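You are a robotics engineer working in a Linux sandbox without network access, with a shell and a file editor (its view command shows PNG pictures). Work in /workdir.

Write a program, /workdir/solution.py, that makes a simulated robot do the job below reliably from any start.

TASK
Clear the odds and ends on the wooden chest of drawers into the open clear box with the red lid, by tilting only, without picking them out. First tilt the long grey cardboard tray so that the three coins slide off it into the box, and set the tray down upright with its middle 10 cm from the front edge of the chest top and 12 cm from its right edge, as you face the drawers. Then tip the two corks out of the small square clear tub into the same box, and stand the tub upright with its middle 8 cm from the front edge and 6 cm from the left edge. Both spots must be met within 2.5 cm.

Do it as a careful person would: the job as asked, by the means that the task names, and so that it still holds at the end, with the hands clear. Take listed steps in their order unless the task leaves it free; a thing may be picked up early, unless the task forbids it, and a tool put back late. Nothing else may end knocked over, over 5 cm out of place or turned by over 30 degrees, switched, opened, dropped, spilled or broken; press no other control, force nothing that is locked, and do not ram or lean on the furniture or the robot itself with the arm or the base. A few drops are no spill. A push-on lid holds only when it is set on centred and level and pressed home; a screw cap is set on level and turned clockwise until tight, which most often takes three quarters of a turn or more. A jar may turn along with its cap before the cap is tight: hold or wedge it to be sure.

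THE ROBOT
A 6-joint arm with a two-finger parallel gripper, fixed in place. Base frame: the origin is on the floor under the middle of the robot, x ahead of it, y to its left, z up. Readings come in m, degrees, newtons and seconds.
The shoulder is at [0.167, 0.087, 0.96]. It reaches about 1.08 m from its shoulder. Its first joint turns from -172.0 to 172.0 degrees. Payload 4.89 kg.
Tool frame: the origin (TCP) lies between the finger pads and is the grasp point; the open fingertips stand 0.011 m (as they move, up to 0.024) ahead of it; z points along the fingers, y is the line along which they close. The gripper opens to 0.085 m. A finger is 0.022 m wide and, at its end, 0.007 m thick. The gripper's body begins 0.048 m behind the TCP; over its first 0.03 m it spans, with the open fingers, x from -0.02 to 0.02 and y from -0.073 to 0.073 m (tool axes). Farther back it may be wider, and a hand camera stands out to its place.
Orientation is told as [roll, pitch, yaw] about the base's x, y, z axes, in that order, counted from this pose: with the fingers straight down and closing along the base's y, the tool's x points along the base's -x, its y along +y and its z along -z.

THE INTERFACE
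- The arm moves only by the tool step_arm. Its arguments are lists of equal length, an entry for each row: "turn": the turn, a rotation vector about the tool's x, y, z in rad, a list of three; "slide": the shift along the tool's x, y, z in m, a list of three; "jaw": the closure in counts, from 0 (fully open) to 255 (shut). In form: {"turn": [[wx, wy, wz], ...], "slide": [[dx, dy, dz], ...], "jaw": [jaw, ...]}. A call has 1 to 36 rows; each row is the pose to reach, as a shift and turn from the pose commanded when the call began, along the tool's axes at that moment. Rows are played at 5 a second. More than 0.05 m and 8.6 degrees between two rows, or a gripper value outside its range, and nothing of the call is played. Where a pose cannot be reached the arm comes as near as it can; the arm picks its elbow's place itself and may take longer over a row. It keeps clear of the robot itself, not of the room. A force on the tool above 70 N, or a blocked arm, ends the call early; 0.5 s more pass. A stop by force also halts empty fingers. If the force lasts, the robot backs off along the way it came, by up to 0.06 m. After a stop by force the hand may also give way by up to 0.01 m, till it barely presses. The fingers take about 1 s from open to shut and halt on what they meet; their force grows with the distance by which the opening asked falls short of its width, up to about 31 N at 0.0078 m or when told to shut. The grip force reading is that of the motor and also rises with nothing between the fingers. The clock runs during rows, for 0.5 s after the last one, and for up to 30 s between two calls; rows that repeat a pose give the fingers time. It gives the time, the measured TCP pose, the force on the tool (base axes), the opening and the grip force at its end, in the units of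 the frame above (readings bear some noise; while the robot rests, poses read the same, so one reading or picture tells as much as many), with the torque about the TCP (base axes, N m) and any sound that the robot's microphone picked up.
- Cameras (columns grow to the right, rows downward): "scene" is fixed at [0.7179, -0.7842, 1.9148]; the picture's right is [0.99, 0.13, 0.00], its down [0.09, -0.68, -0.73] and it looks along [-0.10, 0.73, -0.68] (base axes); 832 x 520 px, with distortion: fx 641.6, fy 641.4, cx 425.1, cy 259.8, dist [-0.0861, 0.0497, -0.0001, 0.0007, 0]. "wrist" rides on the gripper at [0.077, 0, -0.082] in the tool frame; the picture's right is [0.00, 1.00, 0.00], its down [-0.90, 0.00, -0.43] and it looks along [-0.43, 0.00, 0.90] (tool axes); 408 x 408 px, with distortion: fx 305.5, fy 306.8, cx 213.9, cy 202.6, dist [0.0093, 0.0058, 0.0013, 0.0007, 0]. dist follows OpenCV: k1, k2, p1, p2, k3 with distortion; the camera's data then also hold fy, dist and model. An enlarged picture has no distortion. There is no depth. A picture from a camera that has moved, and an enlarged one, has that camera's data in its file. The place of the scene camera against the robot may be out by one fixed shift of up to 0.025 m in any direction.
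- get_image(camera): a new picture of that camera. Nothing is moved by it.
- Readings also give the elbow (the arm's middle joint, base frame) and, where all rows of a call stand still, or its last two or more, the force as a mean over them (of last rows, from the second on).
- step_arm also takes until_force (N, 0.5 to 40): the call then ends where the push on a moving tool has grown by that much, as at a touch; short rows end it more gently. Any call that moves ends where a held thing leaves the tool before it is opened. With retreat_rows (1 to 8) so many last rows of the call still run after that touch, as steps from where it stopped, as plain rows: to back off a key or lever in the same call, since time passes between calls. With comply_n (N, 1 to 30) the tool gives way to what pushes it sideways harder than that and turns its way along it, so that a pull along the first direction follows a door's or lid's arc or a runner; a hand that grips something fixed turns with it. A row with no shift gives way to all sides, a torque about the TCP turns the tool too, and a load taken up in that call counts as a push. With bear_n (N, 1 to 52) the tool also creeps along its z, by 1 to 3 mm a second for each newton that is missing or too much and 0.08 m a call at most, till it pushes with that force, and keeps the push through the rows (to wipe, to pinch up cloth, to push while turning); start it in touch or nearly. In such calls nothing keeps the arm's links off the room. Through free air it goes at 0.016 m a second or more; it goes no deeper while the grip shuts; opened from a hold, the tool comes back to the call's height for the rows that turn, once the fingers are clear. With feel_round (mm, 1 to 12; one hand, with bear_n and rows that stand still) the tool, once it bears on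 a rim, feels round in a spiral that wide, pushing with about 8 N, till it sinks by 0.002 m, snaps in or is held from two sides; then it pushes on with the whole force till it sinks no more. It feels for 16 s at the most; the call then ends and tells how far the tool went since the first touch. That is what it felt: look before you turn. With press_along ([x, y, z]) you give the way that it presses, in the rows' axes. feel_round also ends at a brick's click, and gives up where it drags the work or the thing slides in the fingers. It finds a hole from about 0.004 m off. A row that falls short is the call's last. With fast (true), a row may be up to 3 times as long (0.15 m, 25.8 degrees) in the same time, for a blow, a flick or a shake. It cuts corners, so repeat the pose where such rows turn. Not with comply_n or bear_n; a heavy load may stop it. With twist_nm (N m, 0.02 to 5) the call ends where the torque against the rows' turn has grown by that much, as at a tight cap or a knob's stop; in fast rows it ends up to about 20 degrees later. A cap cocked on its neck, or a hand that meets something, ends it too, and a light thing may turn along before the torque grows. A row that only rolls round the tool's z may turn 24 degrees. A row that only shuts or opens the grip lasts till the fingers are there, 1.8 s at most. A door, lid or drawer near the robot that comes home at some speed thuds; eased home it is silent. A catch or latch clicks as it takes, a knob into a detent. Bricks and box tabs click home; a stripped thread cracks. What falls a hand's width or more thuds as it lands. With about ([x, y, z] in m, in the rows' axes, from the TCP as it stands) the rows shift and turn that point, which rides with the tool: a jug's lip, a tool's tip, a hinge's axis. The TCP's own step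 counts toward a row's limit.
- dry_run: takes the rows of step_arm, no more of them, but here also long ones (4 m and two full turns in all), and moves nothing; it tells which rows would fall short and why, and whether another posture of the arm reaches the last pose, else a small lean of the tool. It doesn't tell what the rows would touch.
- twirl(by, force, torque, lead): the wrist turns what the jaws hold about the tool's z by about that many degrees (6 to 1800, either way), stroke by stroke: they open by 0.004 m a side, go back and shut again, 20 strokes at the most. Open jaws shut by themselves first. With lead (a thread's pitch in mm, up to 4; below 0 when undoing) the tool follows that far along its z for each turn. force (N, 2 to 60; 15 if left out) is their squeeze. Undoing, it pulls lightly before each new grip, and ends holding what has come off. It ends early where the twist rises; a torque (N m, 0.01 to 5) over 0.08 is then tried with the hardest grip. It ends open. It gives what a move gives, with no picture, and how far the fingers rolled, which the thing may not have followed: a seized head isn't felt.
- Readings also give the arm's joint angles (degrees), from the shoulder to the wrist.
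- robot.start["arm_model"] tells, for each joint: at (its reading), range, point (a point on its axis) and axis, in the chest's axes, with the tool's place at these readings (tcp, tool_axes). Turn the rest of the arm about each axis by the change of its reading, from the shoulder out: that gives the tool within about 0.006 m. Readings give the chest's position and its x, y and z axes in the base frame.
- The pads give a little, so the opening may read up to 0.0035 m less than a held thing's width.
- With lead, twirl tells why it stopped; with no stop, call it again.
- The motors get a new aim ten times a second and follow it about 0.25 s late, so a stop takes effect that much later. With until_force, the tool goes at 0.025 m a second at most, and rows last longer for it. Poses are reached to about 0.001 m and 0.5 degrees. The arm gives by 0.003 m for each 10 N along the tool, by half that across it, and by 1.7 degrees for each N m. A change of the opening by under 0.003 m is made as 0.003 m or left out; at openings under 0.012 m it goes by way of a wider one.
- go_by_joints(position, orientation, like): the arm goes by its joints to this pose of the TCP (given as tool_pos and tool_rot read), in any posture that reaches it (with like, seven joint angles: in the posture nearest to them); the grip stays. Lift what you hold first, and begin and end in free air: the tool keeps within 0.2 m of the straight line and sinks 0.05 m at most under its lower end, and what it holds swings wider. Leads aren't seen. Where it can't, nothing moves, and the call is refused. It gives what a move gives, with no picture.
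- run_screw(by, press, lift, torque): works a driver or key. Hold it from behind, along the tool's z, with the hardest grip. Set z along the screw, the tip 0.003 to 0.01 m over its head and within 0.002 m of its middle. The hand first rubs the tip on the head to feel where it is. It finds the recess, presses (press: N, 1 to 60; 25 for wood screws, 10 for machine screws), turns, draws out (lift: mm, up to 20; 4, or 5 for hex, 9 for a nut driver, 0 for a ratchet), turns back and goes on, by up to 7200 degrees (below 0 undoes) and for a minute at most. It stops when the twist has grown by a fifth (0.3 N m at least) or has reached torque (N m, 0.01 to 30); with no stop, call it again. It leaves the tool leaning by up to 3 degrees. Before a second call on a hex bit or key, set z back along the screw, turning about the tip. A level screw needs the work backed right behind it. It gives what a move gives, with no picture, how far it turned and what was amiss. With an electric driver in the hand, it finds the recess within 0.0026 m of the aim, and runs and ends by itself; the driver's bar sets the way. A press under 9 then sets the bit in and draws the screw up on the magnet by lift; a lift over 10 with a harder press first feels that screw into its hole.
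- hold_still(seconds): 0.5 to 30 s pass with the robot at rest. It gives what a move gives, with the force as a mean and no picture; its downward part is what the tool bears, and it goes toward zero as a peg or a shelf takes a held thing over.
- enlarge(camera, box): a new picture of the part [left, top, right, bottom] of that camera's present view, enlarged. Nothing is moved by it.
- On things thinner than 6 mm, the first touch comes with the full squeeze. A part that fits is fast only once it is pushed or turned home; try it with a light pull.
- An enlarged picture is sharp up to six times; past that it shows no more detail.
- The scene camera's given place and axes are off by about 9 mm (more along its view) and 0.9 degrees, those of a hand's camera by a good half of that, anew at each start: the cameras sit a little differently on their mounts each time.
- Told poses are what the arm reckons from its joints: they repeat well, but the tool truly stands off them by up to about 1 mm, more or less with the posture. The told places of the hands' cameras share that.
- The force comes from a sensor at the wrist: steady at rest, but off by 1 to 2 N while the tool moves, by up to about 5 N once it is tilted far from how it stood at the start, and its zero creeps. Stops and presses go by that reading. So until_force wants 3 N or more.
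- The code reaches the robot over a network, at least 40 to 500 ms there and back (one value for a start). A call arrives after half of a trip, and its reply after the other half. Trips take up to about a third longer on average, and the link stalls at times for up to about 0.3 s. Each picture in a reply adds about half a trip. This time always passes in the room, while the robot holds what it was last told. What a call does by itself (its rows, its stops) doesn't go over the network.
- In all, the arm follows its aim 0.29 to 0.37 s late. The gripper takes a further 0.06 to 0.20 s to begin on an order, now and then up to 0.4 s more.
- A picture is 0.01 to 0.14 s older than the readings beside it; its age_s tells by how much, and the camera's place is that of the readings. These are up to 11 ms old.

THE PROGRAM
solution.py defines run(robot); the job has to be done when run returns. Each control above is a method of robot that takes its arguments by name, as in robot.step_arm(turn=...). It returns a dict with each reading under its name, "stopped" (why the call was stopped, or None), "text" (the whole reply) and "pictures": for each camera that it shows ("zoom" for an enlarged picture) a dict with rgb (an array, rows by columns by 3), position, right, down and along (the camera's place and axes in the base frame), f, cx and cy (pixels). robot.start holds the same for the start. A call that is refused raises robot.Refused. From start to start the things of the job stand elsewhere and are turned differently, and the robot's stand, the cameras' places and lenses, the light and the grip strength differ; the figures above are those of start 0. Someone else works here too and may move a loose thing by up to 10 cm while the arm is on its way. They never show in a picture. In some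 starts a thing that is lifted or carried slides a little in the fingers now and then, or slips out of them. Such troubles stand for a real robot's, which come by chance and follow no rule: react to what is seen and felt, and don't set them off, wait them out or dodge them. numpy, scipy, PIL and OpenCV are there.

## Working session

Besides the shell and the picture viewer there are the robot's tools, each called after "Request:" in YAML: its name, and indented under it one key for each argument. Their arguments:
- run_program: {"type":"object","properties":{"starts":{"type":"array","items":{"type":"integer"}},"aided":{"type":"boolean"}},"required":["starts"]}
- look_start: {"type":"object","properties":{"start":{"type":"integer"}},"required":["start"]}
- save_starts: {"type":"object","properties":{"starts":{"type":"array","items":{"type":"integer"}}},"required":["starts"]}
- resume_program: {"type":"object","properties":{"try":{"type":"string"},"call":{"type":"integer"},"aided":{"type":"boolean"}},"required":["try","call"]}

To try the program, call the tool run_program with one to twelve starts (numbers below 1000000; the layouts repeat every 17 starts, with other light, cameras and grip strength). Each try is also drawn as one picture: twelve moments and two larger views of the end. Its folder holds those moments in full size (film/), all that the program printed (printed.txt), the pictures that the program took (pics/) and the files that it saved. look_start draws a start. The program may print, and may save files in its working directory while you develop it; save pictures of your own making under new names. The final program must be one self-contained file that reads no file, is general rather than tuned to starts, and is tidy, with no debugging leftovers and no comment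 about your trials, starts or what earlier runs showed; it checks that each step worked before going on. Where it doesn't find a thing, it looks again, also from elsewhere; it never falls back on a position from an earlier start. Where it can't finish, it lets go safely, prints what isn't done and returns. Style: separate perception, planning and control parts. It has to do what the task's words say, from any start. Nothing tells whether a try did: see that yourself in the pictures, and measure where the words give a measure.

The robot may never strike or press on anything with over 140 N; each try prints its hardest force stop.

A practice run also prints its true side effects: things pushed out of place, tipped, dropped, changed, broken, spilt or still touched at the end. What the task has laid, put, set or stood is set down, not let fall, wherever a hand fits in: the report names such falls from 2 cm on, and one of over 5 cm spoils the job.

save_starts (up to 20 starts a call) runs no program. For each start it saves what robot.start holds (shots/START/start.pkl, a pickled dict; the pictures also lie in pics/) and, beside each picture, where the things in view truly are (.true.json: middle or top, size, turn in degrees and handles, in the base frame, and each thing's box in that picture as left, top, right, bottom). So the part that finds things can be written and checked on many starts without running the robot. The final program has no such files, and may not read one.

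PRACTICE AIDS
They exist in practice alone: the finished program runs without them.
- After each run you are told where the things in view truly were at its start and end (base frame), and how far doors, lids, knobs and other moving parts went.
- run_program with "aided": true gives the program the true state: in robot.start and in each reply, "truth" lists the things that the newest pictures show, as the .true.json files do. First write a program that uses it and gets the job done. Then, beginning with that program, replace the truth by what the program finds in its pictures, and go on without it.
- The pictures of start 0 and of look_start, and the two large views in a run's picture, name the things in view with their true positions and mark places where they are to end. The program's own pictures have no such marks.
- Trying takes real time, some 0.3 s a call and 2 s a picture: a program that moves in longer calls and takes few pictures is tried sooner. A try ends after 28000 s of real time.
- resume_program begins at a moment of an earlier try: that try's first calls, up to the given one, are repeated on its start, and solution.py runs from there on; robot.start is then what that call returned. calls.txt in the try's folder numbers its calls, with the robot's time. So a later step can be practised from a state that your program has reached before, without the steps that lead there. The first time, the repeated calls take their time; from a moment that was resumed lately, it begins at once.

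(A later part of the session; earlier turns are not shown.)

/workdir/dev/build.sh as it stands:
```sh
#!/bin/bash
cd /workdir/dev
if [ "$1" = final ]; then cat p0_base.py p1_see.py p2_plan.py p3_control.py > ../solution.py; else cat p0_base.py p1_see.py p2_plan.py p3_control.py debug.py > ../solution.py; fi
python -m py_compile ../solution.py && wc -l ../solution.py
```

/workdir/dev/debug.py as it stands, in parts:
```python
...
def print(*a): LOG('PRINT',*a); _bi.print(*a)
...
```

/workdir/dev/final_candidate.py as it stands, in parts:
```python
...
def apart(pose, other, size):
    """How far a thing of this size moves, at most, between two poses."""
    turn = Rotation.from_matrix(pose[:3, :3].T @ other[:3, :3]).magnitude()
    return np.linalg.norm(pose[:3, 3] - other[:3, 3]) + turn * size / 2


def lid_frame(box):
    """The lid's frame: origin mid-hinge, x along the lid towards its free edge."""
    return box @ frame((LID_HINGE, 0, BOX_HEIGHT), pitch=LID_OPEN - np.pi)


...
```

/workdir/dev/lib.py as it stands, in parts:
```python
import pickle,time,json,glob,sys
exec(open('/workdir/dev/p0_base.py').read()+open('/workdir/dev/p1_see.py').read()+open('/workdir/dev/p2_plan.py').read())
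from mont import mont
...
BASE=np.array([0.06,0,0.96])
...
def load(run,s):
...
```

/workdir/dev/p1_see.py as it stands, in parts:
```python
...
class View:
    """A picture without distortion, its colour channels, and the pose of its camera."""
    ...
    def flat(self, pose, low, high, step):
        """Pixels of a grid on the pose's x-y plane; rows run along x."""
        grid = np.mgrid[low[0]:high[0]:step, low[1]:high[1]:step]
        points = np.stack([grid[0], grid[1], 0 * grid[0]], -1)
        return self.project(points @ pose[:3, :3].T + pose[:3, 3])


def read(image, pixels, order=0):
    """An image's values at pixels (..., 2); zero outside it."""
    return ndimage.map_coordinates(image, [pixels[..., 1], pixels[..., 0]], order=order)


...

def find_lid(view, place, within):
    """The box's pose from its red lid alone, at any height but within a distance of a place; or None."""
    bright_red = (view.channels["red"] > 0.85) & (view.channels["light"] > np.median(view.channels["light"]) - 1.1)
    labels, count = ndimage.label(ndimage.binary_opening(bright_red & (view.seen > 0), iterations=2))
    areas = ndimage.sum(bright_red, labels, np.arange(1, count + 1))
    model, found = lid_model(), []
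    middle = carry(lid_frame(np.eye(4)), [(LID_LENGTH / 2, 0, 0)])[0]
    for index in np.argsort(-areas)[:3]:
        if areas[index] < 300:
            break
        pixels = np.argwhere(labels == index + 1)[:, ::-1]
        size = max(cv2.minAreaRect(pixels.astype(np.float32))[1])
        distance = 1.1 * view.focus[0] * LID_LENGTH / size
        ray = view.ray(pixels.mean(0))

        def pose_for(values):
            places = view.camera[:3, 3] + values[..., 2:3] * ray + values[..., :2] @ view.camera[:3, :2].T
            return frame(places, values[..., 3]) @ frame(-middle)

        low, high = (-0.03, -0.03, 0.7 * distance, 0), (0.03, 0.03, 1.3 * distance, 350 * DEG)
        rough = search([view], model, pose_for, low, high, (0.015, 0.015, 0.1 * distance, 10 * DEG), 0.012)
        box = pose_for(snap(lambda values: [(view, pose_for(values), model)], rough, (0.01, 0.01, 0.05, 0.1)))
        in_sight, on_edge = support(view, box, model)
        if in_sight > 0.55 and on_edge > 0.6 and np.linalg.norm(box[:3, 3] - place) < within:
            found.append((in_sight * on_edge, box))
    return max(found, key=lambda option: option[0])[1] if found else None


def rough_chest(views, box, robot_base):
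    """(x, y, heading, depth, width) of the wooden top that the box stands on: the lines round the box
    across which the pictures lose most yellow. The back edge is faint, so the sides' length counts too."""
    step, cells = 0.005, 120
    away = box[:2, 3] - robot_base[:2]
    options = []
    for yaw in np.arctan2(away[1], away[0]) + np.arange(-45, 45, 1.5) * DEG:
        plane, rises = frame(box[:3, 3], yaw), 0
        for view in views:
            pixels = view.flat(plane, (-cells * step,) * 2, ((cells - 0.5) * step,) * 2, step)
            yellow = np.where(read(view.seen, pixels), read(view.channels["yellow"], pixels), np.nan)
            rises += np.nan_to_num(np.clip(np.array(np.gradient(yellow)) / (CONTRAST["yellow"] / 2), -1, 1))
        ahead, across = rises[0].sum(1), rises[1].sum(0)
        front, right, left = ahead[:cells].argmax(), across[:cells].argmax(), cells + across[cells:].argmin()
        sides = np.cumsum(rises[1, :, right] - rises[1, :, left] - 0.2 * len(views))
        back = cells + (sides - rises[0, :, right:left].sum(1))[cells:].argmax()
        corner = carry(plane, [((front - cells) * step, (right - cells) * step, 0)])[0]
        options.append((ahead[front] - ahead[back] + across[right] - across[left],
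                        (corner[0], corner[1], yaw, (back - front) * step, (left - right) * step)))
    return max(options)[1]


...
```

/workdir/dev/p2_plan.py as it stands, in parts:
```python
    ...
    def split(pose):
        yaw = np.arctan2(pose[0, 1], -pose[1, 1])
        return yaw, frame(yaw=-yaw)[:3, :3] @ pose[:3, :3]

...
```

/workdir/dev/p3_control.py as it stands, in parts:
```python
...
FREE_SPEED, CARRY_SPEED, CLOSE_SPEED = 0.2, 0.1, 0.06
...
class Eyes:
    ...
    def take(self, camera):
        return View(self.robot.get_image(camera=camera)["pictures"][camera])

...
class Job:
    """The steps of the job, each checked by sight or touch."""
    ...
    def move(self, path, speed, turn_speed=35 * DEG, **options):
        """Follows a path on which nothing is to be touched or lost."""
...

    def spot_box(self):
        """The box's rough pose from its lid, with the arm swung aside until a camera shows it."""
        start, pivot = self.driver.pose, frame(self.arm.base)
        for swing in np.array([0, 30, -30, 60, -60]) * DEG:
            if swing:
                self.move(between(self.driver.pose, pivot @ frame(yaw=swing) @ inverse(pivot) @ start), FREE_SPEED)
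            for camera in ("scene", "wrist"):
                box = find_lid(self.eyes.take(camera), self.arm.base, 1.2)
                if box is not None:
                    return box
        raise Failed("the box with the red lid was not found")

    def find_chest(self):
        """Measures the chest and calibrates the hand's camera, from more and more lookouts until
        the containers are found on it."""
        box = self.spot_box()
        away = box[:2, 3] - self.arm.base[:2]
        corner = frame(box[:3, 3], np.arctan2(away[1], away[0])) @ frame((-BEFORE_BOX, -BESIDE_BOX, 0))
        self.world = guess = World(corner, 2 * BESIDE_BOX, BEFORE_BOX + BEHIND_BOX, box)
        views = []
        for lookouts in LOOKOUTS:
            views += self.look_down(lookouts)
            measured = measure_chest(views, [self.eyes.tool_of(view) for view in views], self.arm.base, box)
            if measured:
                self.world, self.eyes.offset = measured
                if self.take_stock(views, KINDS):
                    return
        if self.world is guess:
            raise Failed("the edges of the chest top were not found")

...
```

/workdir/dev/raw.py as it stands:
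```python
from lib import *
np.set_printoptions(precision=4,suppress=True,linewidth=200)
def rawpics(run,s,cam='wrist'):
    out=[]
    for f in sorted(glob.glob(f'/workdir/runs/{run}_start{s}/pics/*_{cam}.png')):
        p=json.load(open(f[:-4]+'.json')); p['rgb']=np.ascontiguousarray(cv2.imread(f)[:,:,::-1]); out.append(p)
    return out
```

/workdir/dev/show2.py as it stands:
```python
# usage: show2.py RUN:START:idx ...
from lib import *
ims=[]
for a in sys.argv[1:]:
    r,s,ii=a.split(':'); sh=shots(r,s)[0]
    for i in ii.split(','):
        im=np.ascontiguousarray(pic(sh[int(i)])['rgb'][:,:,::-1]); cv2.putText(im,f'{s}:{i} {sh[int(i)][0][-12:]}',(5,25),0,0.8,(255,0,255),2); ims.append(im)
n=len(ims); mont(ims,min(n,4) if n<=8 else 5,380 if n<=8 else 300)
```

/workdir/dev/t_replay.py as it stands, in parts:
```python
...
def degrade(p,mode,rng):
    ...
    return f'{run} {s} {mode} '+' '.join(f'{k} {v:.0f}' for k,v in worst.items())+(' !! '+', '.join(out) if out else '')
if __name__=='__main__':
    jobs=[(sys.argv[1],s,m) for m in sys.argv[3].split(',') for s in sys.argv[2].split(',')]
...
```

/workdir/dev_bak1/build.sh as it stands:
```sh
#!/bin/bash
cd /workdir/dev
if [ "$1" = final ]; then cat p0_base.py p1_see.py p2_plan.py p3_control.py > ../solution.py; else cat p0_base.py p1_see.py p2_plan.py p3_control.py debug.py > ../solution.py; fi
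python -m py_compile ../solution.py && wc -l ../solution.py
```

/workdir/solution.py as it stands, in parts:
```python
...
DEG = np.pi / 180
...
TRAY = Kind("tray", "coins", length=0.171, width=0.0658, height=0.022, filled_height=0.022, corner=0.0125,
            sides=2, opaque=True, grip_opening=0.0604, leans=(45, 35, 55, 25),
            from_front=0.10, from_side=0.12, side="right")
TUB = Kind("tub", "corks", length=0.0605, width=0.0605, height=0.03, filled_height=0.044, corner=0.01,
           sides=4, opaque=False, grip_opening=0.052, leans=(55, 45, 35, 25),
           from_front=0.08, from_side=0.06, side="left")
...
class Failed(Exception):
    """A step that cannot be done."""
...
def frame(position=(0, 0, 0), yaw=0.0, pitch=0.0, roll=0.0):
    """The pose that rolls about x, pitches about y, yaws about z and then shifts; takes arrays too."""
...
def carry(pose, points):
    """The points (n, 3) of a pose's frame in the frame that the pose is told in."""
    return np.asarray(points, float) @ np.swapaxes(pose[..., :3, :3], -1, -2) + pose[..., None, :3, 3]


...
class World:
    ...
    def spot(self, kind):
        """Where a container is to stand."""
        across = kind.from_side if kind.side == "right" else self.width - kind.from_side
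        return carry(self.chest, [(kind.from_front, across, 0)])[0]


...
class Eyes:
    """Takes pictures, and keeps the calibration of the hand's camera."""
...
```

```bash
cd /workdir/dev; cat > t_red.py <<'E'
from raw import *
import re
from t_replay import degrade
R=[]
for d in sorted(glob.glob('/workdir/runs/01[0-36]_start*')):
    r,s=re.findall(r'(\d+)_start(\d+)',d)[0]
    p=rawpics(r,s,'scene')[-1]; v=View(p); b=find_lid(v,BASE,1.2)
    px=v.flat(lid_frame(b),(0.02,-0.06),(0.13,0.06),0.01)
    wood=v.flat(b,(-0.15,-0.25),(-0.11,-0.12),0.01)
    R.append((np.percentile(read(v.channels['red'],px),10),np.median(read(v.channels['red'],px)),np.median(read(v.channels['red'],wood)),np.percentile(read(v.channels['light'],px),10)-np.median(v.channels['light'])))
R=np.array(R); print(R.min(0),np.median(R,0),R.max(0))
E
OMP_NUM_THREADS=1 python t_red.py; cat mk_scen.py | head -30
```

```text
[ 1.   1.   0.  -0.7] [ 1.2  1.2  0.2 -0.5] [ 1.3  1.4  0.3 -0.4]
from lib import *
import subprocess
S=eval(sys.argv[1]); M={}
for s,sc in S.items():
    d=sorted(glob.glob(f'/workdir/runs/01*_start{s}/shots.pkl'))[0]; M[round(float(pickle.load(open(d,'rb'))[2]['pictures']['scene']['f']),1)]=sc
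assert len(M)==len(S)
subprocess.run('./build.sh'); open('../solution.py','a').write(open('scen.py').read().replace('__SC__',repr(M)))
```

```bash
cd /workdir/dev; cat > t_red2.py <<'E'
from raw import *
import re, multiprocessing as mp
from t_replay import degrade
src=open('p1_see.py').read(); a=src.index('def find_lid'); b=src.index('def rough_chest')
F={}
for th in (0.85,0.7):
    exec(src[a:b].replace('> 0.85','> %s'%th)); F[th]=find_lid
def one(a):
    (r,s),mode=a; rng=np.random.default_rng(0); out=[]
    for p in (rawpics(r,s,'scene')[-1],rawpics(r,s)[2]):
        ref=F[0.85](View(p),BASE,1.2); b=F[0.7](View(degrade(p,mode,rng)),ref[:3,3],1.2 if len(out)==0 else .22)
        out.append(999 if b is None else apart(b,ref,.15)*1e3)
    return out
if __name__=='__main__':
    runs=[re.findall(r'(\d+)_start(\d+)',d)[0] for d in sorted(glob.glob('/workdir/runs/01[1236]_start*'))]
    with mp.Pool(2) as pool:
        for m in 'none,pale,warm,cold,bright,dark'.split(','):
            R=np.array(pool.map(one,[(r,m) for r in runs])); print(m,R.max(0).round(),(R>60).sum(0),flush=True)
E
OMP_NUM_THREADS=1 timeout 570 python t_red2.py
```

```text
none [9. 8.] [0 0]
pale [6. 8.] [0 0]
warm [6. 8.] [0 0]
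cold [32.  7.] [0 0]
bright [8. 8.] [0 0]
dark [35.  8.] [0 0]
```

```bash
cd /workdir/dev; sed -i 's/view.channels\["red"\] > 0.85/view.channels["red"] > 0.7/' p1_see.py; ./build.sh; cat >> ../solution.py <<'E'

_take=Eyes.take
def _blind(self,camera):
    v=_take(self,camera)
    if camera=='scene': v.seen=v.seen*0
    return v
Eyes.take=_blind
E
grep -n '"red"\] > ' ../solution.py
```

```text
1433 ../solution.py
446:    bright_red = (view.channels["red"] > 0.7) & (view.channels["light"] > np.median(view.channels["light"]) - 1.1)
```

Request:
run_program:
  starts: [107,0,1]
  aided: true

```text
start 107: the program ran to its end; ended at 5 s after 6 calls; force stops 0; side effects: none; picture: runs/018_start107/film.png
truly, at the start (base frame, m): egg tray middle [0.88, -0.04, 0.896], turned -90.0 degrees; leftovers box middle [0.8, 0.16, 0.925], turned -90.0 degrees; coin middle [0.88, -0.075, 0.89], turned -90.0 degrees; coin middle [0.88, -0.04, 0.89], turned -90.0 degrees; coin middle [0.88, -0.005, 0.89], turned -90.0 degrees; hall chest top top [0.73, 0.16, 0.885], turned -90.0 degrees; small tub middle [0.71, 0.33, 0.9], turned -90.0 degrees; cork middle [0.723, 0.33, 0.909], turned -90.0 degrees; cork middle [0.697, 0.33, 0.909], turned -90.0 degrees
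truly, at the end (base frame, m): egg tray middle [0.88, -0.04, 0.896], turned -90.0 degrees; leftovers box middle [0.8, 0.16, 0.925], turned -90.0 degrees; coin middle [0.88, -0.075, 0.89], turned -90.0 degrees; coin middle [0.88, -0.04, 0.89], turned -90.0 degrees; coin middle [0.88, -0.005, 0.89], turned -90.0 degrees; hall chest top top [0.73, 0.16, 0.885], turned -90.0 degrees; small tub middle [0.71, 0.33, 0.9], turned -90.0 degrees; cork middle [0.723, 0.33, 0.909], turned -90.0 degrees; cork middle [0.697, 0.33, 0.909], turned -90.0 degrees
Stopping: the hand fell short of its aim.
Not done: tipping the coins out of the tray; standing the tray on its spot; tipping the corks out of the tub; standing the tub on its spot.

start 0: the program ran to its end; ended at 15 s after 12 calls; force stops 0; side effects: none; picture: runs/018_start0/film.png
truly, at the start (base frame, m): egg tray middle [0.93, 0.01, 0.896], turned -90.0 degrees; leftovers box middle [0.85, 0.21, 0.925], turned -90.0 degrees; coin middle [0.93, -0.025, 0.89], turned -90.0 degrees; coin middle [0.93, 0.01, 0.89], turned -90.0 degrees; coin middle [0.93, 0.045, 0.89], turned -90.0 degrees; small tub middle [0.76, 0.38, 0.9], turned -90.0 degrees; cork middle [0.773, 0.38, 0.909], turned -90.0 degrees; cork middle [0.747, 0.38, 0.909], turned -90.0 degrees
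truly, at the end (base frame, m): egg tray middle [0.93, 0.01, 0.896], turned -90.0 degrees; leftovers box middle [0.85, 0.21, 0.925], turned -90.0 degrees; coin middle [0.93, -0.025, 0.89], turned -90.0 degrees; coin middle [0.93, 0.01, 0.89], turned -90.0 degrees; coin middle [0.93, 0.045, 0.89], turned -90.0 degrees; small tub middle [0.76, 0.38, 0.9], turned -90.0 degrees; cork middle [0.773, 0.38, 0.909], turned -90.0 degrees; cork middle [0.747, 0.38, 0.909], turned -90.0 degrees
Stopping: the hand fell short of its aim.
Not done: tipping the coins out of the tray; standing the tray on its spot; tipping the corks out of the tub; standing the tub on its spot.

start 1: the program ran to its end; ended at 167 s after 58 calls; force stops 0; side effects: none; picture: runs/018_start1/film.png
truly, at the start (base frame, m): egg tray middle [0.88, 0.01, 0.896], turned -90.0 degrees; leftovers box middle [0.8, 0.21, 0.925], turned -90.0 degrees; coin middle [0.88, -0.025, 0.89], turned -90.0 degrees; coin middle [0.88, 0.01, 0.89], turned -90.0 degrees; coin middle [0.88, 0.045, 0.89], turned -90.0 degrees; hall chest top top [0.73, 0.21, 0.885], turned -90.0 degrees; small tub middle [0.71, 0.38, 0.9], turned -90.0 degrees; cork middle [0.723, 0.38, 0.909], turned -90.0 degrees; cork middle [0.697, 0.38, 0.909], turned -90.0 degrees
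truly, at the end (base frame, m): egg tray middle [0.732, 0.031, 0.896], turned -90.0 degrees; leftovers box middle [0.8, 0.21, 0.925], turned -90.0 degrees; coin middle [0.755, 0.218, 0.892], turned -175.0 degrees; coin middle [0.77, 0.224, 0.89], turned 167.0 degrees; coin middle [0.793, 0.21, 0.89], turned -28.0 degrees; hall chest top top [0.73, 0.21, 0.885], turned -90.0 degrees; small tub middle [0.714, 0.449, 0.9], turned -90.0 degrees; cork middle [0.81, 0.227, 0.901], turned 152.0 degrees; cork middle [0.847, 0.148, 0.909], turned 155.0 degrees; fuse board cover middle [0.966, 0.205, 1.42], turned to 0.0 degrees (shut 0.0, open 110.0); sockets breaker middle [0.989, 0.16, 1.426], turned to 60.0 degrees (shut 0.0, open 60.0); leftovers box lid middle [0.908, 0.21, 1.036], turned to 115.0 degrees (shut 0.0, open 115.0); battery charger plug middle [1.04, 0.26, 1.185], turned -90.0 degrees
truly, parts that move: fuse board cover turns from 0 (shut) to 110 (open) degrees: 0 at the start, 0 to 0 on the way, 0 at the end; sockets breaker turns from 0 (shut) to 60 (open) degrees: 60 at the start, 60 to 60 on the way, 60 at the end; leftovers box lid turns from 0 (shut) to 115 (open) degrees: 115 at the start, 115 to 115 on the way, 115 at the end; hall light switch slides from 0 (shut) to 3 (open) mm: -0 at the start, -0 to -0 on the way, -0 at the end; hall chest top drawer slides from 0 (shut) to 290 (open) mm: 0 at the start, 0 to 0 on the way, 0 at the end; hall chest second drawer slides from 0 (shut) to 290 (open) mm: 0 at the start, 0 to 0 on the way, 0 at the end; sprung minus contact slides from 0 (shut) to 3 (open) mm: -0 at the start, -0 to -0 on the way, -0 at the end
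Done.
```

```bash
cd /workdir/runs; for s in 107 0 1; do echo == $s; head -22 018_start$s/log.txt | cut -c1-210; done; cd ../dev; python - <<'E'
from lib import *
import os
for s in sorted(os.listdir('/workdir/shots'),key=int):
    st=pickle.load(open(f'/workdir/shots/{s}/start.pkl','rb')); print(s,st['tool_pos'],st['tool_rot'],st['joint angles'] if 'joint angles' in st else '')
E
python show2.py 018:0:1,3,5,7 018:107:1,3 018:1:1,3
```

```text
== 107
  pic 0 _blind/spot_box 
  pic 1 _blind/spot_box 
  step 3.1 7 jaw 0 [0.092, 0.3486, 1.35] [-0.1, 0.2, 29.9] op 0.0853 0.0 F [0.0, 0.0, -0.2]  
  pic 2 _blind/spot_box 
  pic 3 _blind/spot_box 
  step 5.1 11 jaw 0 [0.128, 0.3238, 1.3497] [-0.1, 0.2, 22.6] op 0.0853 0.0 F [-0.4, 0.0, -0.4]  
PRINT Stopping: the hand fell short of its aim.
PRINT Not done: tipping the coins out of the tray; standing the tray on its spot; tipping the corks out of the tub; standing the tub on its spot.
== 0
  pic 0 _blind/spot_box 
  pic 1 _blind/spot_box 
  step 3.1 7 jaw 0 [0.3935, 0.0157, 1.3023] [0.1, 0.2, 29.9] op 0.0852 0.0 F [-0.3, -0.7, 0.2]  
  pic 2 _blind/spot_box 
  pic 3 _blind/spot_box 
  step 6.9 11 jaw 0 [0.2403, -0.2813, 1.3025] [0.2, 0.0, -30.0] op 0.0852 0.0 F [0.4, 0.0, -0.1]  
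  pic 4 _blind/spot_box 
  pic 5 _blind/spot_box 
  step 11.2 15 jaw 0 [0.3415, 0.18, 1.3009] [-0.4, 0.2, 60.0] op 0.0852 0.1 F [0.3, -0.5, 0.0]  
  pic 6 _blind/spot_box 
  pic 7 _blind/spot_box 
  step 15.2 20 jaw 0 [0.166, -0.1585, 1.3013] [0.1, 0.1, -19.3] op 0.0852 0.0 F [0.5, -0.1, 0.0]  
PRINT Stopping: the hand fell short of its aim.
PRINT Not done: tipping the coins out of the tray; standing the tray on its spot; tipping the corks out of the tub; standing the tub on its spot.
== 1
  pic 0 _blind/spot_box 
  pic 1 _blind/spot_box 
  step 3.1 7 jaw 0 [0.3746, 0.0988, 1.3045] [0.1, 0.2, 30.0] op 0.0851 0.0 F [0.1, -0.3, 0.1]  
  pic 2 _blind/spot_box 
  pic 3 _blind/spot_box 
  step 10.4 16 jaw 0 [0.6109, 0.1741, 1.3043] [0.5, 16.1, -63.2] op 0.0851 0.1 F [0.8, -0.4, 0.3]  
  step 14.4 16 jaw 0 [0.8475, 0.2503, 1.303] [1.6, 32.1, -155.6] op 0.0851 0.0 F [0.0, -1.4, 0.3]  
  pic 4 _blind/look_down 
  step 16.9 5 jaw 0 [0.8711, 0.1489, 1.3026] [-0.3, 31.8, -166.2] op 0.0851 0.1 F [0.3, -0.7, -0.1]  
  pic 5 _blind/look_down 
CHEST (array([632., -88., 885.]), np.float64(0.1), 598, 425, array([800., 211., 885.]))
CONT tray [882  12 885] h90.0 t0.0 err [ 2.   1.8 -0.4] truetilt 0
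CONT tub [711 383 885] h-1.0 t0.0 err [ 0.6  2.9 -0.4] truetilt 0
  step 29.6 14 jaw 0 [0.8808, 0.0037, 0.9784] [0.0, 44.8, -90.3] op 0.0851 0.1 F [1.2, -0.7, 0.7]  
  pic 6 _blind/look_at 
CONT tray [879  10 885] h90.0 t0.0 err [-0.9  0.1  0.3] truetilt 0
LOAD tray True
  step 33.9 9 jaw 0 [0.8792, 0.0017, 0.91] [0.0, 45.3, -89.8] op 0.0851 0.1 F [1.4, -0.9, 1.4]  
  pic 7 _blind/look_at 
CONT tray [879  11 884] h90.1 t0.0 err [-1.   0.5 -0.8] truetilt 0
LOAD tray True
  step 36.5 3 jaw 74 [0.8792, 0.0016, 0.9105] [0.1, 45.3, -89.8] op 0.0637 8.4 F [1.1, -1.0, 1.2]  
0 [0.3567, -0.1534, 1.3026] [0.0, 0.0, -0.1] [-51.0, -19.3, 0.0, 81.4, 62.1, 90.0, -50.9]
1 [0.3813, -0.0726, 1.3046] [0.1, 0.0, 0.0] [-36.7, -19.8, 0.0, 81.3, 61.5, 89.9, -36.7]
2 [0.3795, 0.0811, 1.2936] [0.0, 0.1, 0.0] [-9.7, -20.4, 0.0, 83.5, 63.0, 90.0, -9.7]
3 [0.3785, 0.0866, 1.3457] [0.0, -0.1, -0.1] [-8.8, -16.8, 0.0, 72.5, 55.8, 90.0, -8.7]
4 [0.3797, 0.0807, 1.3344] [0.1, -0.1, 0.0] [-9.8, -17.7, 0.0, 75.0, 57.4, 89.9, -9.9]
5 [0.4225, -0.2154, 1.2544] [0.0, -0.1, 0.0] [-49.3, -10.1, 0.0, 82.6, 72.6, 89.9, -49.2]
6 [0.2322, 0.3678, 1.2542] [0.0, 0.0, 0.0] [45.6, -12.2, 0.0, 84.2, 72.0, 90.0, 45.7]
7 [0.2859, 0.2615, 1.3415] [0.0, 0.0, 0.0] [26.4, -15.0, 0.0, 72.1, 57.0, 90.0, 26.3]
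8 [0.3225, 0.2164, 1.3444] [0.1, -0.1, 0.0] [16.2, -15.6, 0.0, 72.0, 56.5, 89.9, 16.2]
9 [0.3796, -0.081, 1.3456] [-0.1, -0.1, -0.1] [-38.1, -16.8, 0.0, 72.6, 55.9, 90.0, -38.1]
10 [0.3773, 0.0916, 1.2976] [0.0, 0.0, 0.0] [-7.9, -20.1, 0.0, 82.7, 62.6, 90.0, -7.8]
11 [0.3335, 0.2944, 1.2483] [0.1, 0.0, 0.0] [27.6, -13.0, 0.0, 85.8, 72.8, 89.9, 27.6]
12 [0.3804, -0.078, 1.3009] [0.0, -0.1, 0.0] [-37.7, -20.0, 0.0, 82.1, 62.2, 90.0, -37.7]
13 [0.3807, 0.2833, 1.2729] [0.0, 0.0, 0.0] [23.2, -8.4, 0.0, 78.3, 70.0, 90.0, 23.2]
14 [0.385, 0.0501, 1.3292] [0.0, 0.0, 0.0] [-15.3, -18.2, 0.0, 76.2, 58.1, 90.0, -15.3]
15 [0.3535, -0.1599, 1.3145] [0.0, 0.0, 0.0] [-52.2, -18.5, 0.0, 78.9, 60.4, 90.0, -52.2]
16 [0.3656, 0.1302, 1.316] [0.0, 0.0, 0.0] [-0.7, -18.6, 0.0, 78.7, 60.1, 90.0, -0.7]
106 [0.39, 0.2941, 1.2705] [0.0, 0.0, 0.0] [24.1, -6.5, 0.0, 77.1, 70.6, 90.0, 24.1]
107 [0.2625, 0.2858, 1.3499] [0.0, 0.1, 0.0] [32.2, -13.7, 0.0, 69.7, 55.9, 90.0, 32.2]
109 [0.3512, -0.1654, 1.2894] [0.0, 0.0, 0.1] [-53.2, -20.0, 0.0, 84.0, 63.9, 90.0, -53.3]
111 [0.331, 0.2026, 1.2655] [0.0, -0.1, -0.1] [13.5, -20.9, 0.0, 88.3, 67.5, 90.0, 13.5]
```

View /tmp/a.png

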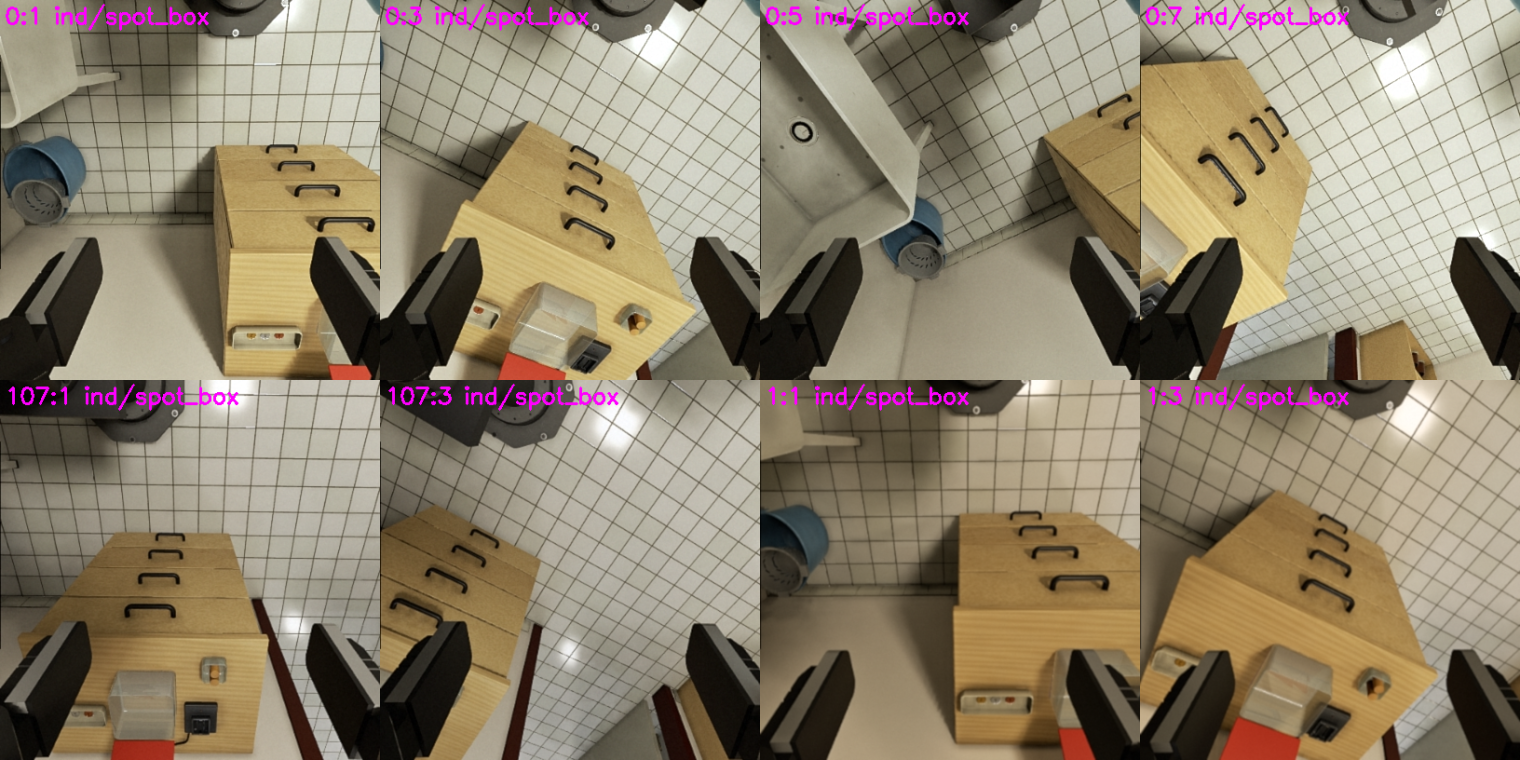

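```bash
cd /workdir/dev; python - <<'E'
s=open('p3_control.py').read()
a=s.index('    def spot_box'); b=s.index('    def find_chest')
new='''    def spot_box(self):
        """The box's rough pose from its lid. Until a camera shows it, the hand is tipped to look
        farther ahead and then swung to either side."""
        base, wrist = self.arm.base, carry(self.driver.pose, [(0, 0, -self.arm.hand)])[0]
        for pivot, yaw, pitch in ((wrist, 0, 0), (wrist, 0, -30), (base, 30, 0), (base, -60, 0)):
            if yaw or pitch:
                yaws, pitches = np.linspace(0, (yaw * DEG, pitch * DEG), 12).T
                self.move(frame(pivot, yaws, pitches) @ frame(-pivot) @ self.driver.pose, FREE_SPEED)
            for camera in ("scene", "wrist"):
                box = find_lid(self.eyes.take(camera), base, 1.2)
                if box is not None:
                    return box
        raise Failed("the box with the red lid was not found")

'''
open('p3_control.py','w').write(s[:a]+new+s[b:])
E
./build.sh; cat >> ../solution.py <<'E'

_take=Eyes.take
def _blind(self,camera):
    v=_take(self,camera)
    if camera=='scene': v.seen=v.seen*0
    return v
Eyes.take=_blind
def _work(self):
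    self.find_chest(); print('FOUND',[k.name for k in self.world.things],self.world.spot(TRAY).round(3),self.world.spot(TUB).round(3))
Job.work=_work
E
```

```text
1435 ../solution.py
```

Request:
run_program:
  starts: [107,0,5,6,109]
  aided: true

```text
start 107: the program ran to its end; ended at 15 s after 10 calls; force stops 0; side effects: none; picture: runs/019_start107/film.png
truly, at the start (base frame, m): egg tray middle [0.88, -0.04, 0.896], turned -90.0 degrees; leftovers box middle [0.8, 0.16, 0.925], turned -90.0 degrees; coin middle [0.88, -0.075, 0.89], turned -90.0 degrees; coin middle [0.88, -0.04, 0.89], turned -90.0 degrees; coin middle [0.88, -0.005, 0.89], turned -90.0 degrees; hall chest top top [0.73, 0.16, 0.885], turned -90.0 degrees; small tub middle [0.71, 0.33, 0.9], turned -90.0 degrees; cork middle [0.723, 0.33, 0.909], turned -90.0 degrees; cork middle [0.697, 0.33, 0.909], turned -90.0 degrees
truly, at the end (base frame, m): egg tray middle [0.88, -0.04, 0.896], turned -90.0 degrees; leftovers box middle [0.8, 0.16, 0.925], turned -90.0 degrees; coin middle [0.88, -0.075, 0.89], turned -90.0 degrees; coin middle [0.88, -0.04, 0.89], turned -90.0 degrees; coin middle [0.88, -0.005, 0.89], turned -90.0 degrees; hall chest top top [0.73, 0.16, 0.885], turned -90.0 degrees; small tub middle [0.71, 0.33, 0.9], turned -90.0 degrees; cork middle [0.723, 0.33, 0.909], turned -90.0 degrees; cork middle [0.697, 0.33, 0.909], turned -90.0 degrees; fuse board cover middle [0.966, 0.155, 1.42], turned to 0.0 degrees (shut 0.0, open 110.0); sockets breaker middle [0.989, 0.11, 1.426], turned to 60.0 degrees (shut 0.0, open 60.0); cooker breaker middle [0.989, 0.21, 1.426], turned to 60.0 degrees (shut 0.0, open 60.0); leftovers box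 lid middle [0.908, 0.16, 1.036], turned to 115.0 degrees (shut 0.0, open 115.0); battery charger plug middle [1.04, 0.21, 1.185], turned -90.0 degrees
truly, parts that move: fuse board cover turns from 0 (shut) to 110 (open) degrees: 0 at the start, 0 to 0 on the way, 0 at the end; cooker breaker turns from 0 (shut) to 60 (open) degrees: 60 at the start, 60 to 60 on the way, 60 at the end; sockets breaker turns from 0 (shut) to 60 (open) degrees: 60 at the start, 60 to 60 on the way, 60 at the end; leftovers box lid turns from 0 (shut) to 115 (open) degrees: 115 at the start, 115 to 115 on the way, 115 at the end
FOUND ['tray', 'tub'] [ 0.732 -0.02   0.884] [0.712 0.399 0.884]
Not done: tipping the coins out of the tray; standing the tray on its spot; tipping the corks out of the tub; standing the tub on its spot.

start 0: the program ran to its end; ended at 62 s after 17 calls; force stops 0; side effects: none; picture: runs/019_start0/film.png
truly, at the start (base frame, m): egg tray middle [0.93, 0.01, 0.896], turned -90.0 degrees; leftovers box middle [0.85, 0.21, 0.925], turned -90.0 degrees; coin middle [0.93, -0.025, 0.89], turned -90.0 degrees; coin middle [0.93, 0.01, 0.89], turned -90.0 degrees; coin middle [0.93, 0.045, 0.89], turned -90.0 degrees; small tub middle [0.76, 0.38, 0.9], turned -90.0 degrees; cork middle [0.773, 0.38, 0.909], turned -90.0 degrees; cork middle [0.747, 0.38, 0.909], turned -90.0 degrees
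truly, at the end (base frame, m): egg tray middle [0.93, 0.01, 0.896], turned -90.0 degrees; leftovers box middle [0.85, 0.21, 0.925], turned -90.0 degrees; coin middle [0.93, -0.025, 0.89], turned -90.0 degrees; coin middle [0.93, 0.01, 0.89], turned -90.0 degrees; coin middle [0.93, 0.045, 0.89], turned -90.0 degrees; small tub middle [0.76, 0.38, 0.9], turned -90.0 degrees; cork middle [0.773, 0.38, 0.909], turned -90.0 degrees; cork middle [0.747, 0.38, 0.909], turned -90.0 degrees; leftovers box lid middle [0.958, 0.21, 1.036], turned to 115.0 degrees (shut 0.0, open 115.0); battery charger plug middle [1.09, 0.26, 1.185], turned -90.0 degrees; sockets breaker middle [1.039, 0.16, 1.426], turned to 60.0 degrees (shut 0.0, open 60.0); fuse board cover middle [1.016, 0.205, 1.42], turned to 0.0 degrees (shut 0.0, open 110.0); cooker breaker middle [1.039, 0.26, 1.426], turned to 60.0 degrees (shut 0.0, open 60.0); battery charger cord middle [1.063, 0.262, 0.983]; battery charger middle [0.94, 0.35, 0.899], turned -90.0 degrees
truly, parts that move: leftovers box lid turns from 0 (shut) to 115 (open) degrees: 115 at the start, 115 to 115 on the way, 115 at the end; fuse board cover turns from 0 (shut) to 110 (open) degrees: 0 at the start, 0 to 0 on the way, 0 at the end; cooker breaker turns from 0 (shut) to 60 (open) degrees: 60 at the start, 60 to 60 on the way, 60 at the end; sockets breaker turns from 0 (shut) to 60 (open) degrees: 60 at the start, 60 to 60 on the way, 60 at the end; hall light switch slides from 0 (shut) to 3 (open) mm: -0 at the start, -0 to -0 on the way, -0 at the end
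FOUND ['tray', 'tub'] [0.783 0.029 0.886] [0.764 0.447 0.886]
Not done: tipping the coins out of the tray; standing the tray on its spot; tipping the corks out of the tub; standing the tub on its spot.

start 5: the program ran to its end; ended at 20 s after 13 calls; force stops 0; side effects: none; picture: runs/019_start5/film.png
truly, at the start (base frame, m): egg tray middle [0.88, -0.04, 0.896], turned -90.0 degrees; leftovers box middle [0.8, 0.16, 0.925], turned -90.0 degrees; coin middle [0.88, -0.075, 0.89], turned -90.0 degrees; coin middle [0.88, -0.04, 0.89], turned -90.0 degrees; coin middle [0.88, -0.005, 0.89], turned -90.0 degrees; hall chest top top [0.73, 0.16, 0.885], turned -90.0 degrees; small tub middle [0.71, 0.33, 0.9], turned -90.0 degrees; cork middle [0.723, 0.33, 0.909], turned -90.0 degrees; cork middle [0.697, 0.33, 0.909], turned -90.0 degrees
truly, at the end (base frame, m): egg tray middle [0.88, -0.04, 0.896], turned -90.0 degrees; leftovers box middle [0.8, 0.16, 0.925], turned -90.0 degrees; coin middle [0.88, -0.075, 0.89], turned -90.0 degrees; coin middle [0.88, -0.04, 0.89], turned -90.0 degrees; coin middle [0.88, -0.005, 0.89], turned -90.0 degrees; hall chest top top [0.73, 0.16, 0.885], turned -90.0 degrees; small tub middle [0.71, 0.33, 0.9], turned -90.0 degrees; cork middle [0.723, 0.33, 0.909], turned -90.0 degrees; cork middle [0.697, 0.33, 0.909], turned -90.0 degrees; fuse board cover middle [0.966, 0.155, 1.42], turned to 0.0 degrees (shut 0.0, open 110.0); sockets breaker middle [0.989, 0.11, 1.426], turned to 60.0 degrees (shut 0.0, open 60.0); cooker breaker middle [0.989, 0.21, 1.426], turned to 60.0 degrees (shut 0.0, open 60.0); leftovers box lid middle [0.908, 0.16, 1.036], turned to 115.0 degrees (shut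 0.0, open 115.0); battery charger plug middle [1.04, 0.21, 1.185], turned -90.0 degrees
truly, parts that move: fuse board cover turns from 0 (shut) to 110 (open) degrees: 0 at the start, 0 to 0 on the way, 0 at the end; leftovers box lid turns from 0 (shut) to 115 (open) degrees: 115 at the start, 115 to 115 on the way, 115 at the end; sockets breaker turns from 0 (shut) to 60 (open) degrees: 60 at the start, 60 to 60 on the way, 60 at the end; cooker breaker turns from 0 (shut) to 60 (open) degrees: 60 at the start, 60 to 60 on the way, 60 at the end
FOUND ['tray', 'tub'] [ 0.731 -0.018  0.886] [0.711 0.401 0.886]
Not done: tipping the coins out of the tray; standing the tray on its spot; tipping the corks out of the tub; standing the tub on its spot.

start 6: the program ran to its end; ended at 12 s after 9 calls; force stops 0; side effects: none; picture: runs/019_start6/film.png
truly, at the start (base frame, m): egg tray middle [0.93, 0.01, 0.896], turned -90.0 degrees; leftovers box middle [0.85, 0.21, 0.925], turned -90.0 degrees; coin middle [0.93, -0.025, 0.89], turned -90.0 degrees; coin middle [0.93, 0.01, 0.89], turned -90.0 degrees; coin middle [0.93, 0.045, 0.89], turned -90.0 degrees; hall chest top top [0.78, 0.21, 0.885], turned -90.0 degrees; small tub middle [0.76, 0.38, 0.9], turned -90.0 degrees; cork middle [0.773, 0.38, 0.909], turned -90.0 degrees; cork middle [0.747, 0.38, 0.909], turned -90.0 degrees
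truly, at the end (base frame, m): egg tray middle [0.93, 0.01, 0.896], turned -90.0 degrees; leftovers box middle [0.85, 0.21, 0.925], turned -90.0 degrees; coin middle [0.93, -0.025, 0.89], turned -90.0 degrees; coin middle [0.93, 0.01, 0.89], turned -90.0 degrees; coin middle [0.93, 0.045, 0.89], turned -90.0 degrees; hall chest top top [0.78, 0.21, 0.885], turned -90.0 degrees; small tub middle [0.76, 0.38, 0.9], turned -90.0 degrees; cork middle [0.773, 0.38, 0.909], turned -90.0 degrees; cork middle [0.747, 0.38, 0.909], turned -90.0 degrees; fuse board cover middle [1.016, 0.206, 1.42], turned to 0.0 degrees (shut 0.0, open 110.0); cooker breaker middle [1.039, 0.26, 1.426], turned to 60.0 degrees (shut 0.0, open 60.0); leftovers box lid middle [0.958, 0.21, 1.036], turned to 115.0 degrees (shut 0.0, open 115.0); battery charger plug middle [1.09, 0.26, 1.185], turned -90.0 degrees
truly, parts that move: fuse board cover turns from 0 (shut) to 110 (open) degrees: 0 at the start, 0 to 0 on the way, 0 at the end; cooker breaker turns from 0 (shut) to 60 (open) degrees: 60 at the start, 60 to 60 on the way, 60 at the end; leftovers box lid turns from 0 (shut) to 115 (open) degrees: 115 at the start, 115 to 115 on the way, 115 at the end
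FOUND ['tray', 'tub'] [0.78  0.03  0.885] [0.76  0.448 0.885]
Not done: tipping the coins out of the tray; standing the tray on its spot; tipping the corks out of the tub; standing the tub on its spot.

start 109: the program ran to its end; ended at 19 s after 13 calls; force stops 0; side effects: none; picture: runs/019_start109/film.png
truly, at the start (base frame, m): egg tray middle [0.88, 0.01, 0.896], turned -90.0 degrees; leftovers box middle [0.8, 0.21, 0.925], turned -90.0 degrees; coin middle [0.88, -0.025, 0.89], turned -90.0 degrees; coin middle [0.88, 0.01, 0.89], turned -90.0 degrees; coin middle [0.88, 0.045, 0.89], turned -90.0 degrees; hall chest top top [0.73, 0.21, 0.885], turned -90.0 degrees; small tub middle [0.71, 0.38, 0.9], turned -90.0 degrees; cork middle [0.723, 0.38, 0.909], turned -90.0 degrees; cork middle [0.697, 0.38, 0.909], turned -90.0 degrees
truly, at the end (base frame, m): egg tray middle [0.88, 0.01, 0.896], turned -90.0 degrees; leftovers box middle [0.8, 0.21, 0.925], turned -90.0 degrees; coin middle [0.88, -0.025, 0.89], turned -90.0 degrees; coin middle [0.88, 0.01, 0.89], turned -90.0 degrees; coin middle [0.88, 0.045, 0.89], turned -90.0 degrees; hall chest top top [0.73, 0.21, 0.885], turned -90.0 degrees; small tub middle [0.71, 0.38, 0.9], turned -90.0 degrees; cork middle [0.723, 0.38, 0.909], turned -90.0 degrees; cork middle [0.697, 0.38, 0.909], turned -90.0 degrees; fuse board cover middle [0.966, 0.206, 1.42], turned to 0.0 degrees (shut 0.0, open 110.0); cooker breaker middle [0.989, 0.26, 1.426], turned to 60.0 degrees (shut 0.0, open 60.0); leftovers box lid middle [0.908, 0.21, 1.036], turned to 115.0 degrees (shut 0.0, open 115.0); battery charger plug middle [1.04, 0.26, 1.185], turned -90.0 degrees
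truly, parts that move: fuse board cover turns from 0 (shut) to 110 (open) degrees: 0 at the start, 0 to 0 on the way, 0 at the end; cooker breaker turns from 0 (shut) to 60 (open) degrees: 60 at the start, 60 to 60 on the way, 60 at the end; leftovers box lid turns from 0 (shut) to 115 (open) degrees: 115 at the start, 115 to 115 on the way, 115 at the end
FOUND ['tray', 'tub'] [0.732 0.031 0.884] [0.711 0.45  0.884]
Not done: tipping the coins out of the tray; standing the tray on its spot; tipping the corks out of the tub; standing the tub on its spot.
```

```bash
cd /workdir/runs; cut -c1-170 019_start0/log.txt; cd ../dev; python show2.py 019:0:5,6,7,8,9
```

```text
  pic 0 _blind/spot_box 
  pic 1 _blind/spot_box 
  step 3.1 7 jaw 0 [0.4775, -0.153, 1.3345] [0.0, -29.7, -0.2] op 0.0852 0.0 F [-1.2, -1.4, -0.3]  
  pic 2 _blind/spot_box 
  pic 3 _blind/spot_box 
  step 10.0 26 jaw 0 [0.789, 0.2681, 1.2564] [1.5, 31.9, -153.4] op 0.0852 0.0 F [-1.2, -1.8, -0.2]  
  pic 4 _blind/look_down 
  step 12.4 5 jaw 0 [0.8186, 0.1665, 1.2547] [-0.2, 32.2, -164.2] op 0.0852 0.1 F [-1.1, -1.2, -0.1]  
  pic 5 _blind/look_down 
CHEST None
  step 28.1 23 jaw 0 [0.6071, 0.1795, 1.2369] [-0.7, 32.2, -59.1] op 0.0852 0.0 F [-1.0, -0.6, 0.1]  
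  step 33.5 23 jaw 0 [0.5818, 0.2699, 1.2119] [-0.9, 32.4, 80.7] op 0.0852 0.0 F [1.5, 0.3, 0.1]  
  step 38.9 23 jaw 0 [0.7545, 0.3942, 1.1934] [-0.9, 32.3, -173.7] op 0.0852 0.2 F [-1.0, -1.4, -0.2]  
  pic 6 _blind/look_down 
  step 50.9 23 jaw 0 [0.5928, 0.233, 1.1935] [-1.1, 32.3, 80.8] op 0.0852 0.0 F [1.2, 0.6, -0.1]  
  step 56.3 23 jaw 0 [0.6335, 0.093, 1.1924] [-0.5, 32.8, -58.7] op 0.0852 0.1 F [-0.9, -0.4, 0.3]  
  step 61.7 23 jaw 0 [0.8563, 0.0415, 1.1941] [-0.1, 32.5, -164.1] op 0.0852 0.0 F [-1.2, -1.8, -0.2]  
  pic 7 _blind/look_down 
CHEST (array([682., -91., 886.]), np.float64(-0.2), 598, 426, array([851., 208., 886.]))
CONT tray [931   8 886] h89.8 t0.0 err [ 1.4 -2.3  1.3] truetilt 0
CONT tub [762 379 886] h0.2 t0.0 err [ 2.3 -0.9  1.3] truetilt 0
PRINT FOUND ['tray', 'tub'] [0.783 0.029 0.886] [0.764 0.447 0.886]
PRINT Not done: tipping the coins out of the tray; standing the tray on its spot; tipping the corks out of the tub; standing the tub on its spot.Traceback (most recent call last):
  File "/workdir/dev/show2.py", line 7, in <module>
    im=np.ascontiguousarray(pic(sh[int(i)])['rgb'][:,:,::-1]); cv2.putText(im,f'{s}:{i} {sh[int(i)][0][-12:]}',(5,25),0,0.8,(255,0,255),2); ims.append(im)
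                                ~~^^^^^^^^
IndexError: list index out of range
```

View /tmp/a.png

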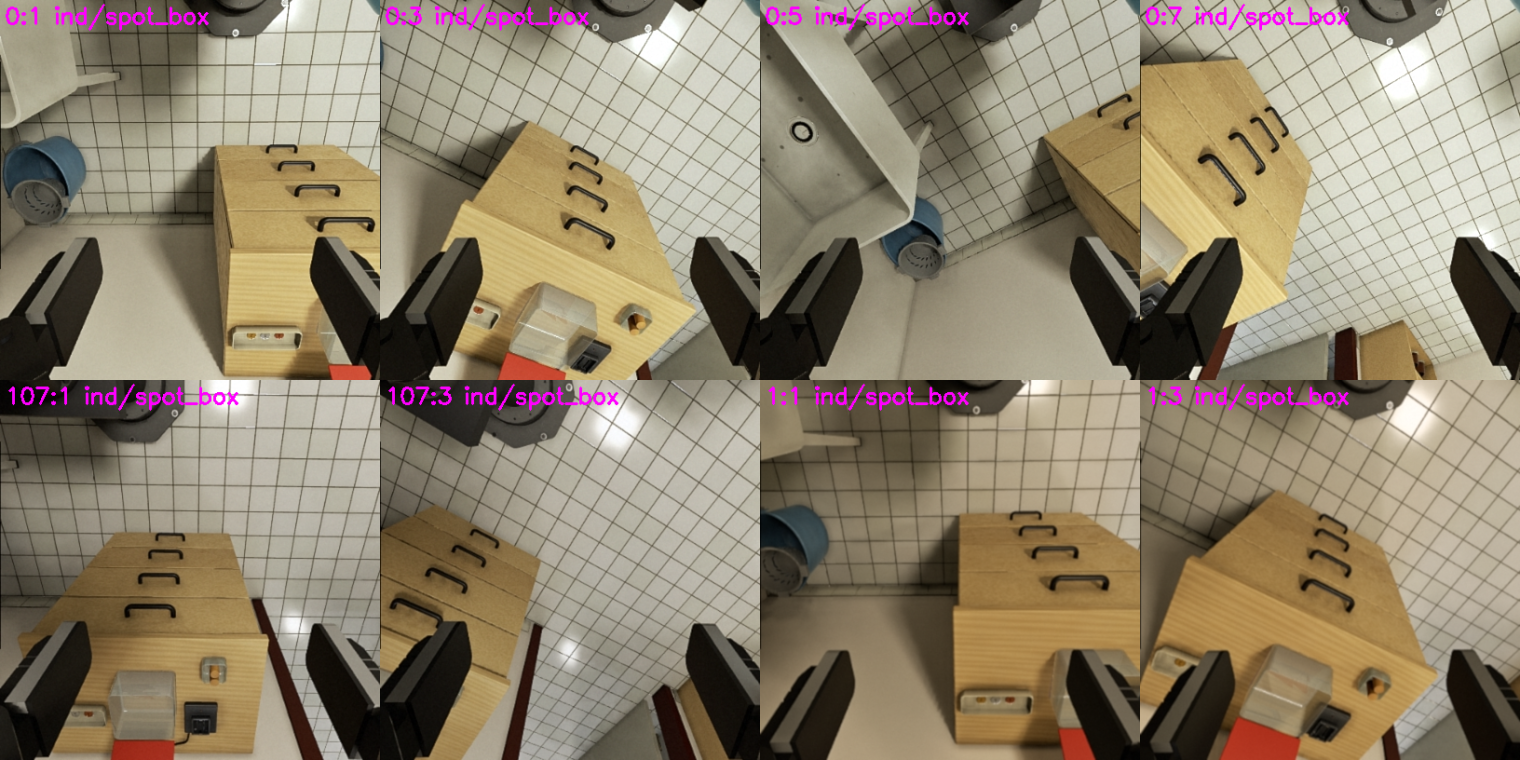

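```bash
cd /workdir/dev; ./build.sh final; awk 'length>120' ../solution.py; tail -12 ../solution.py; grep -c "truth\|open(" ../solution.py; cp ../solution.py final_candidate.py; md5sum ../solution.py
```

```text
1386 ../solution.py
                self.clear(kind)


def run(robot):
    job = Job(robot)
    try:
        job.work()
    except (Failed, Upset, robot.Refused) as trouble:
        print(f"Stopping: {trouble}.")
        job.free_hand()
    undone = job.undone()
    print(f"Not done: {'; '.join(undone)}." if undone else "Done.")
0
ba6742d4ee3f5b817656c6f0d01155af  ../solution.py
```

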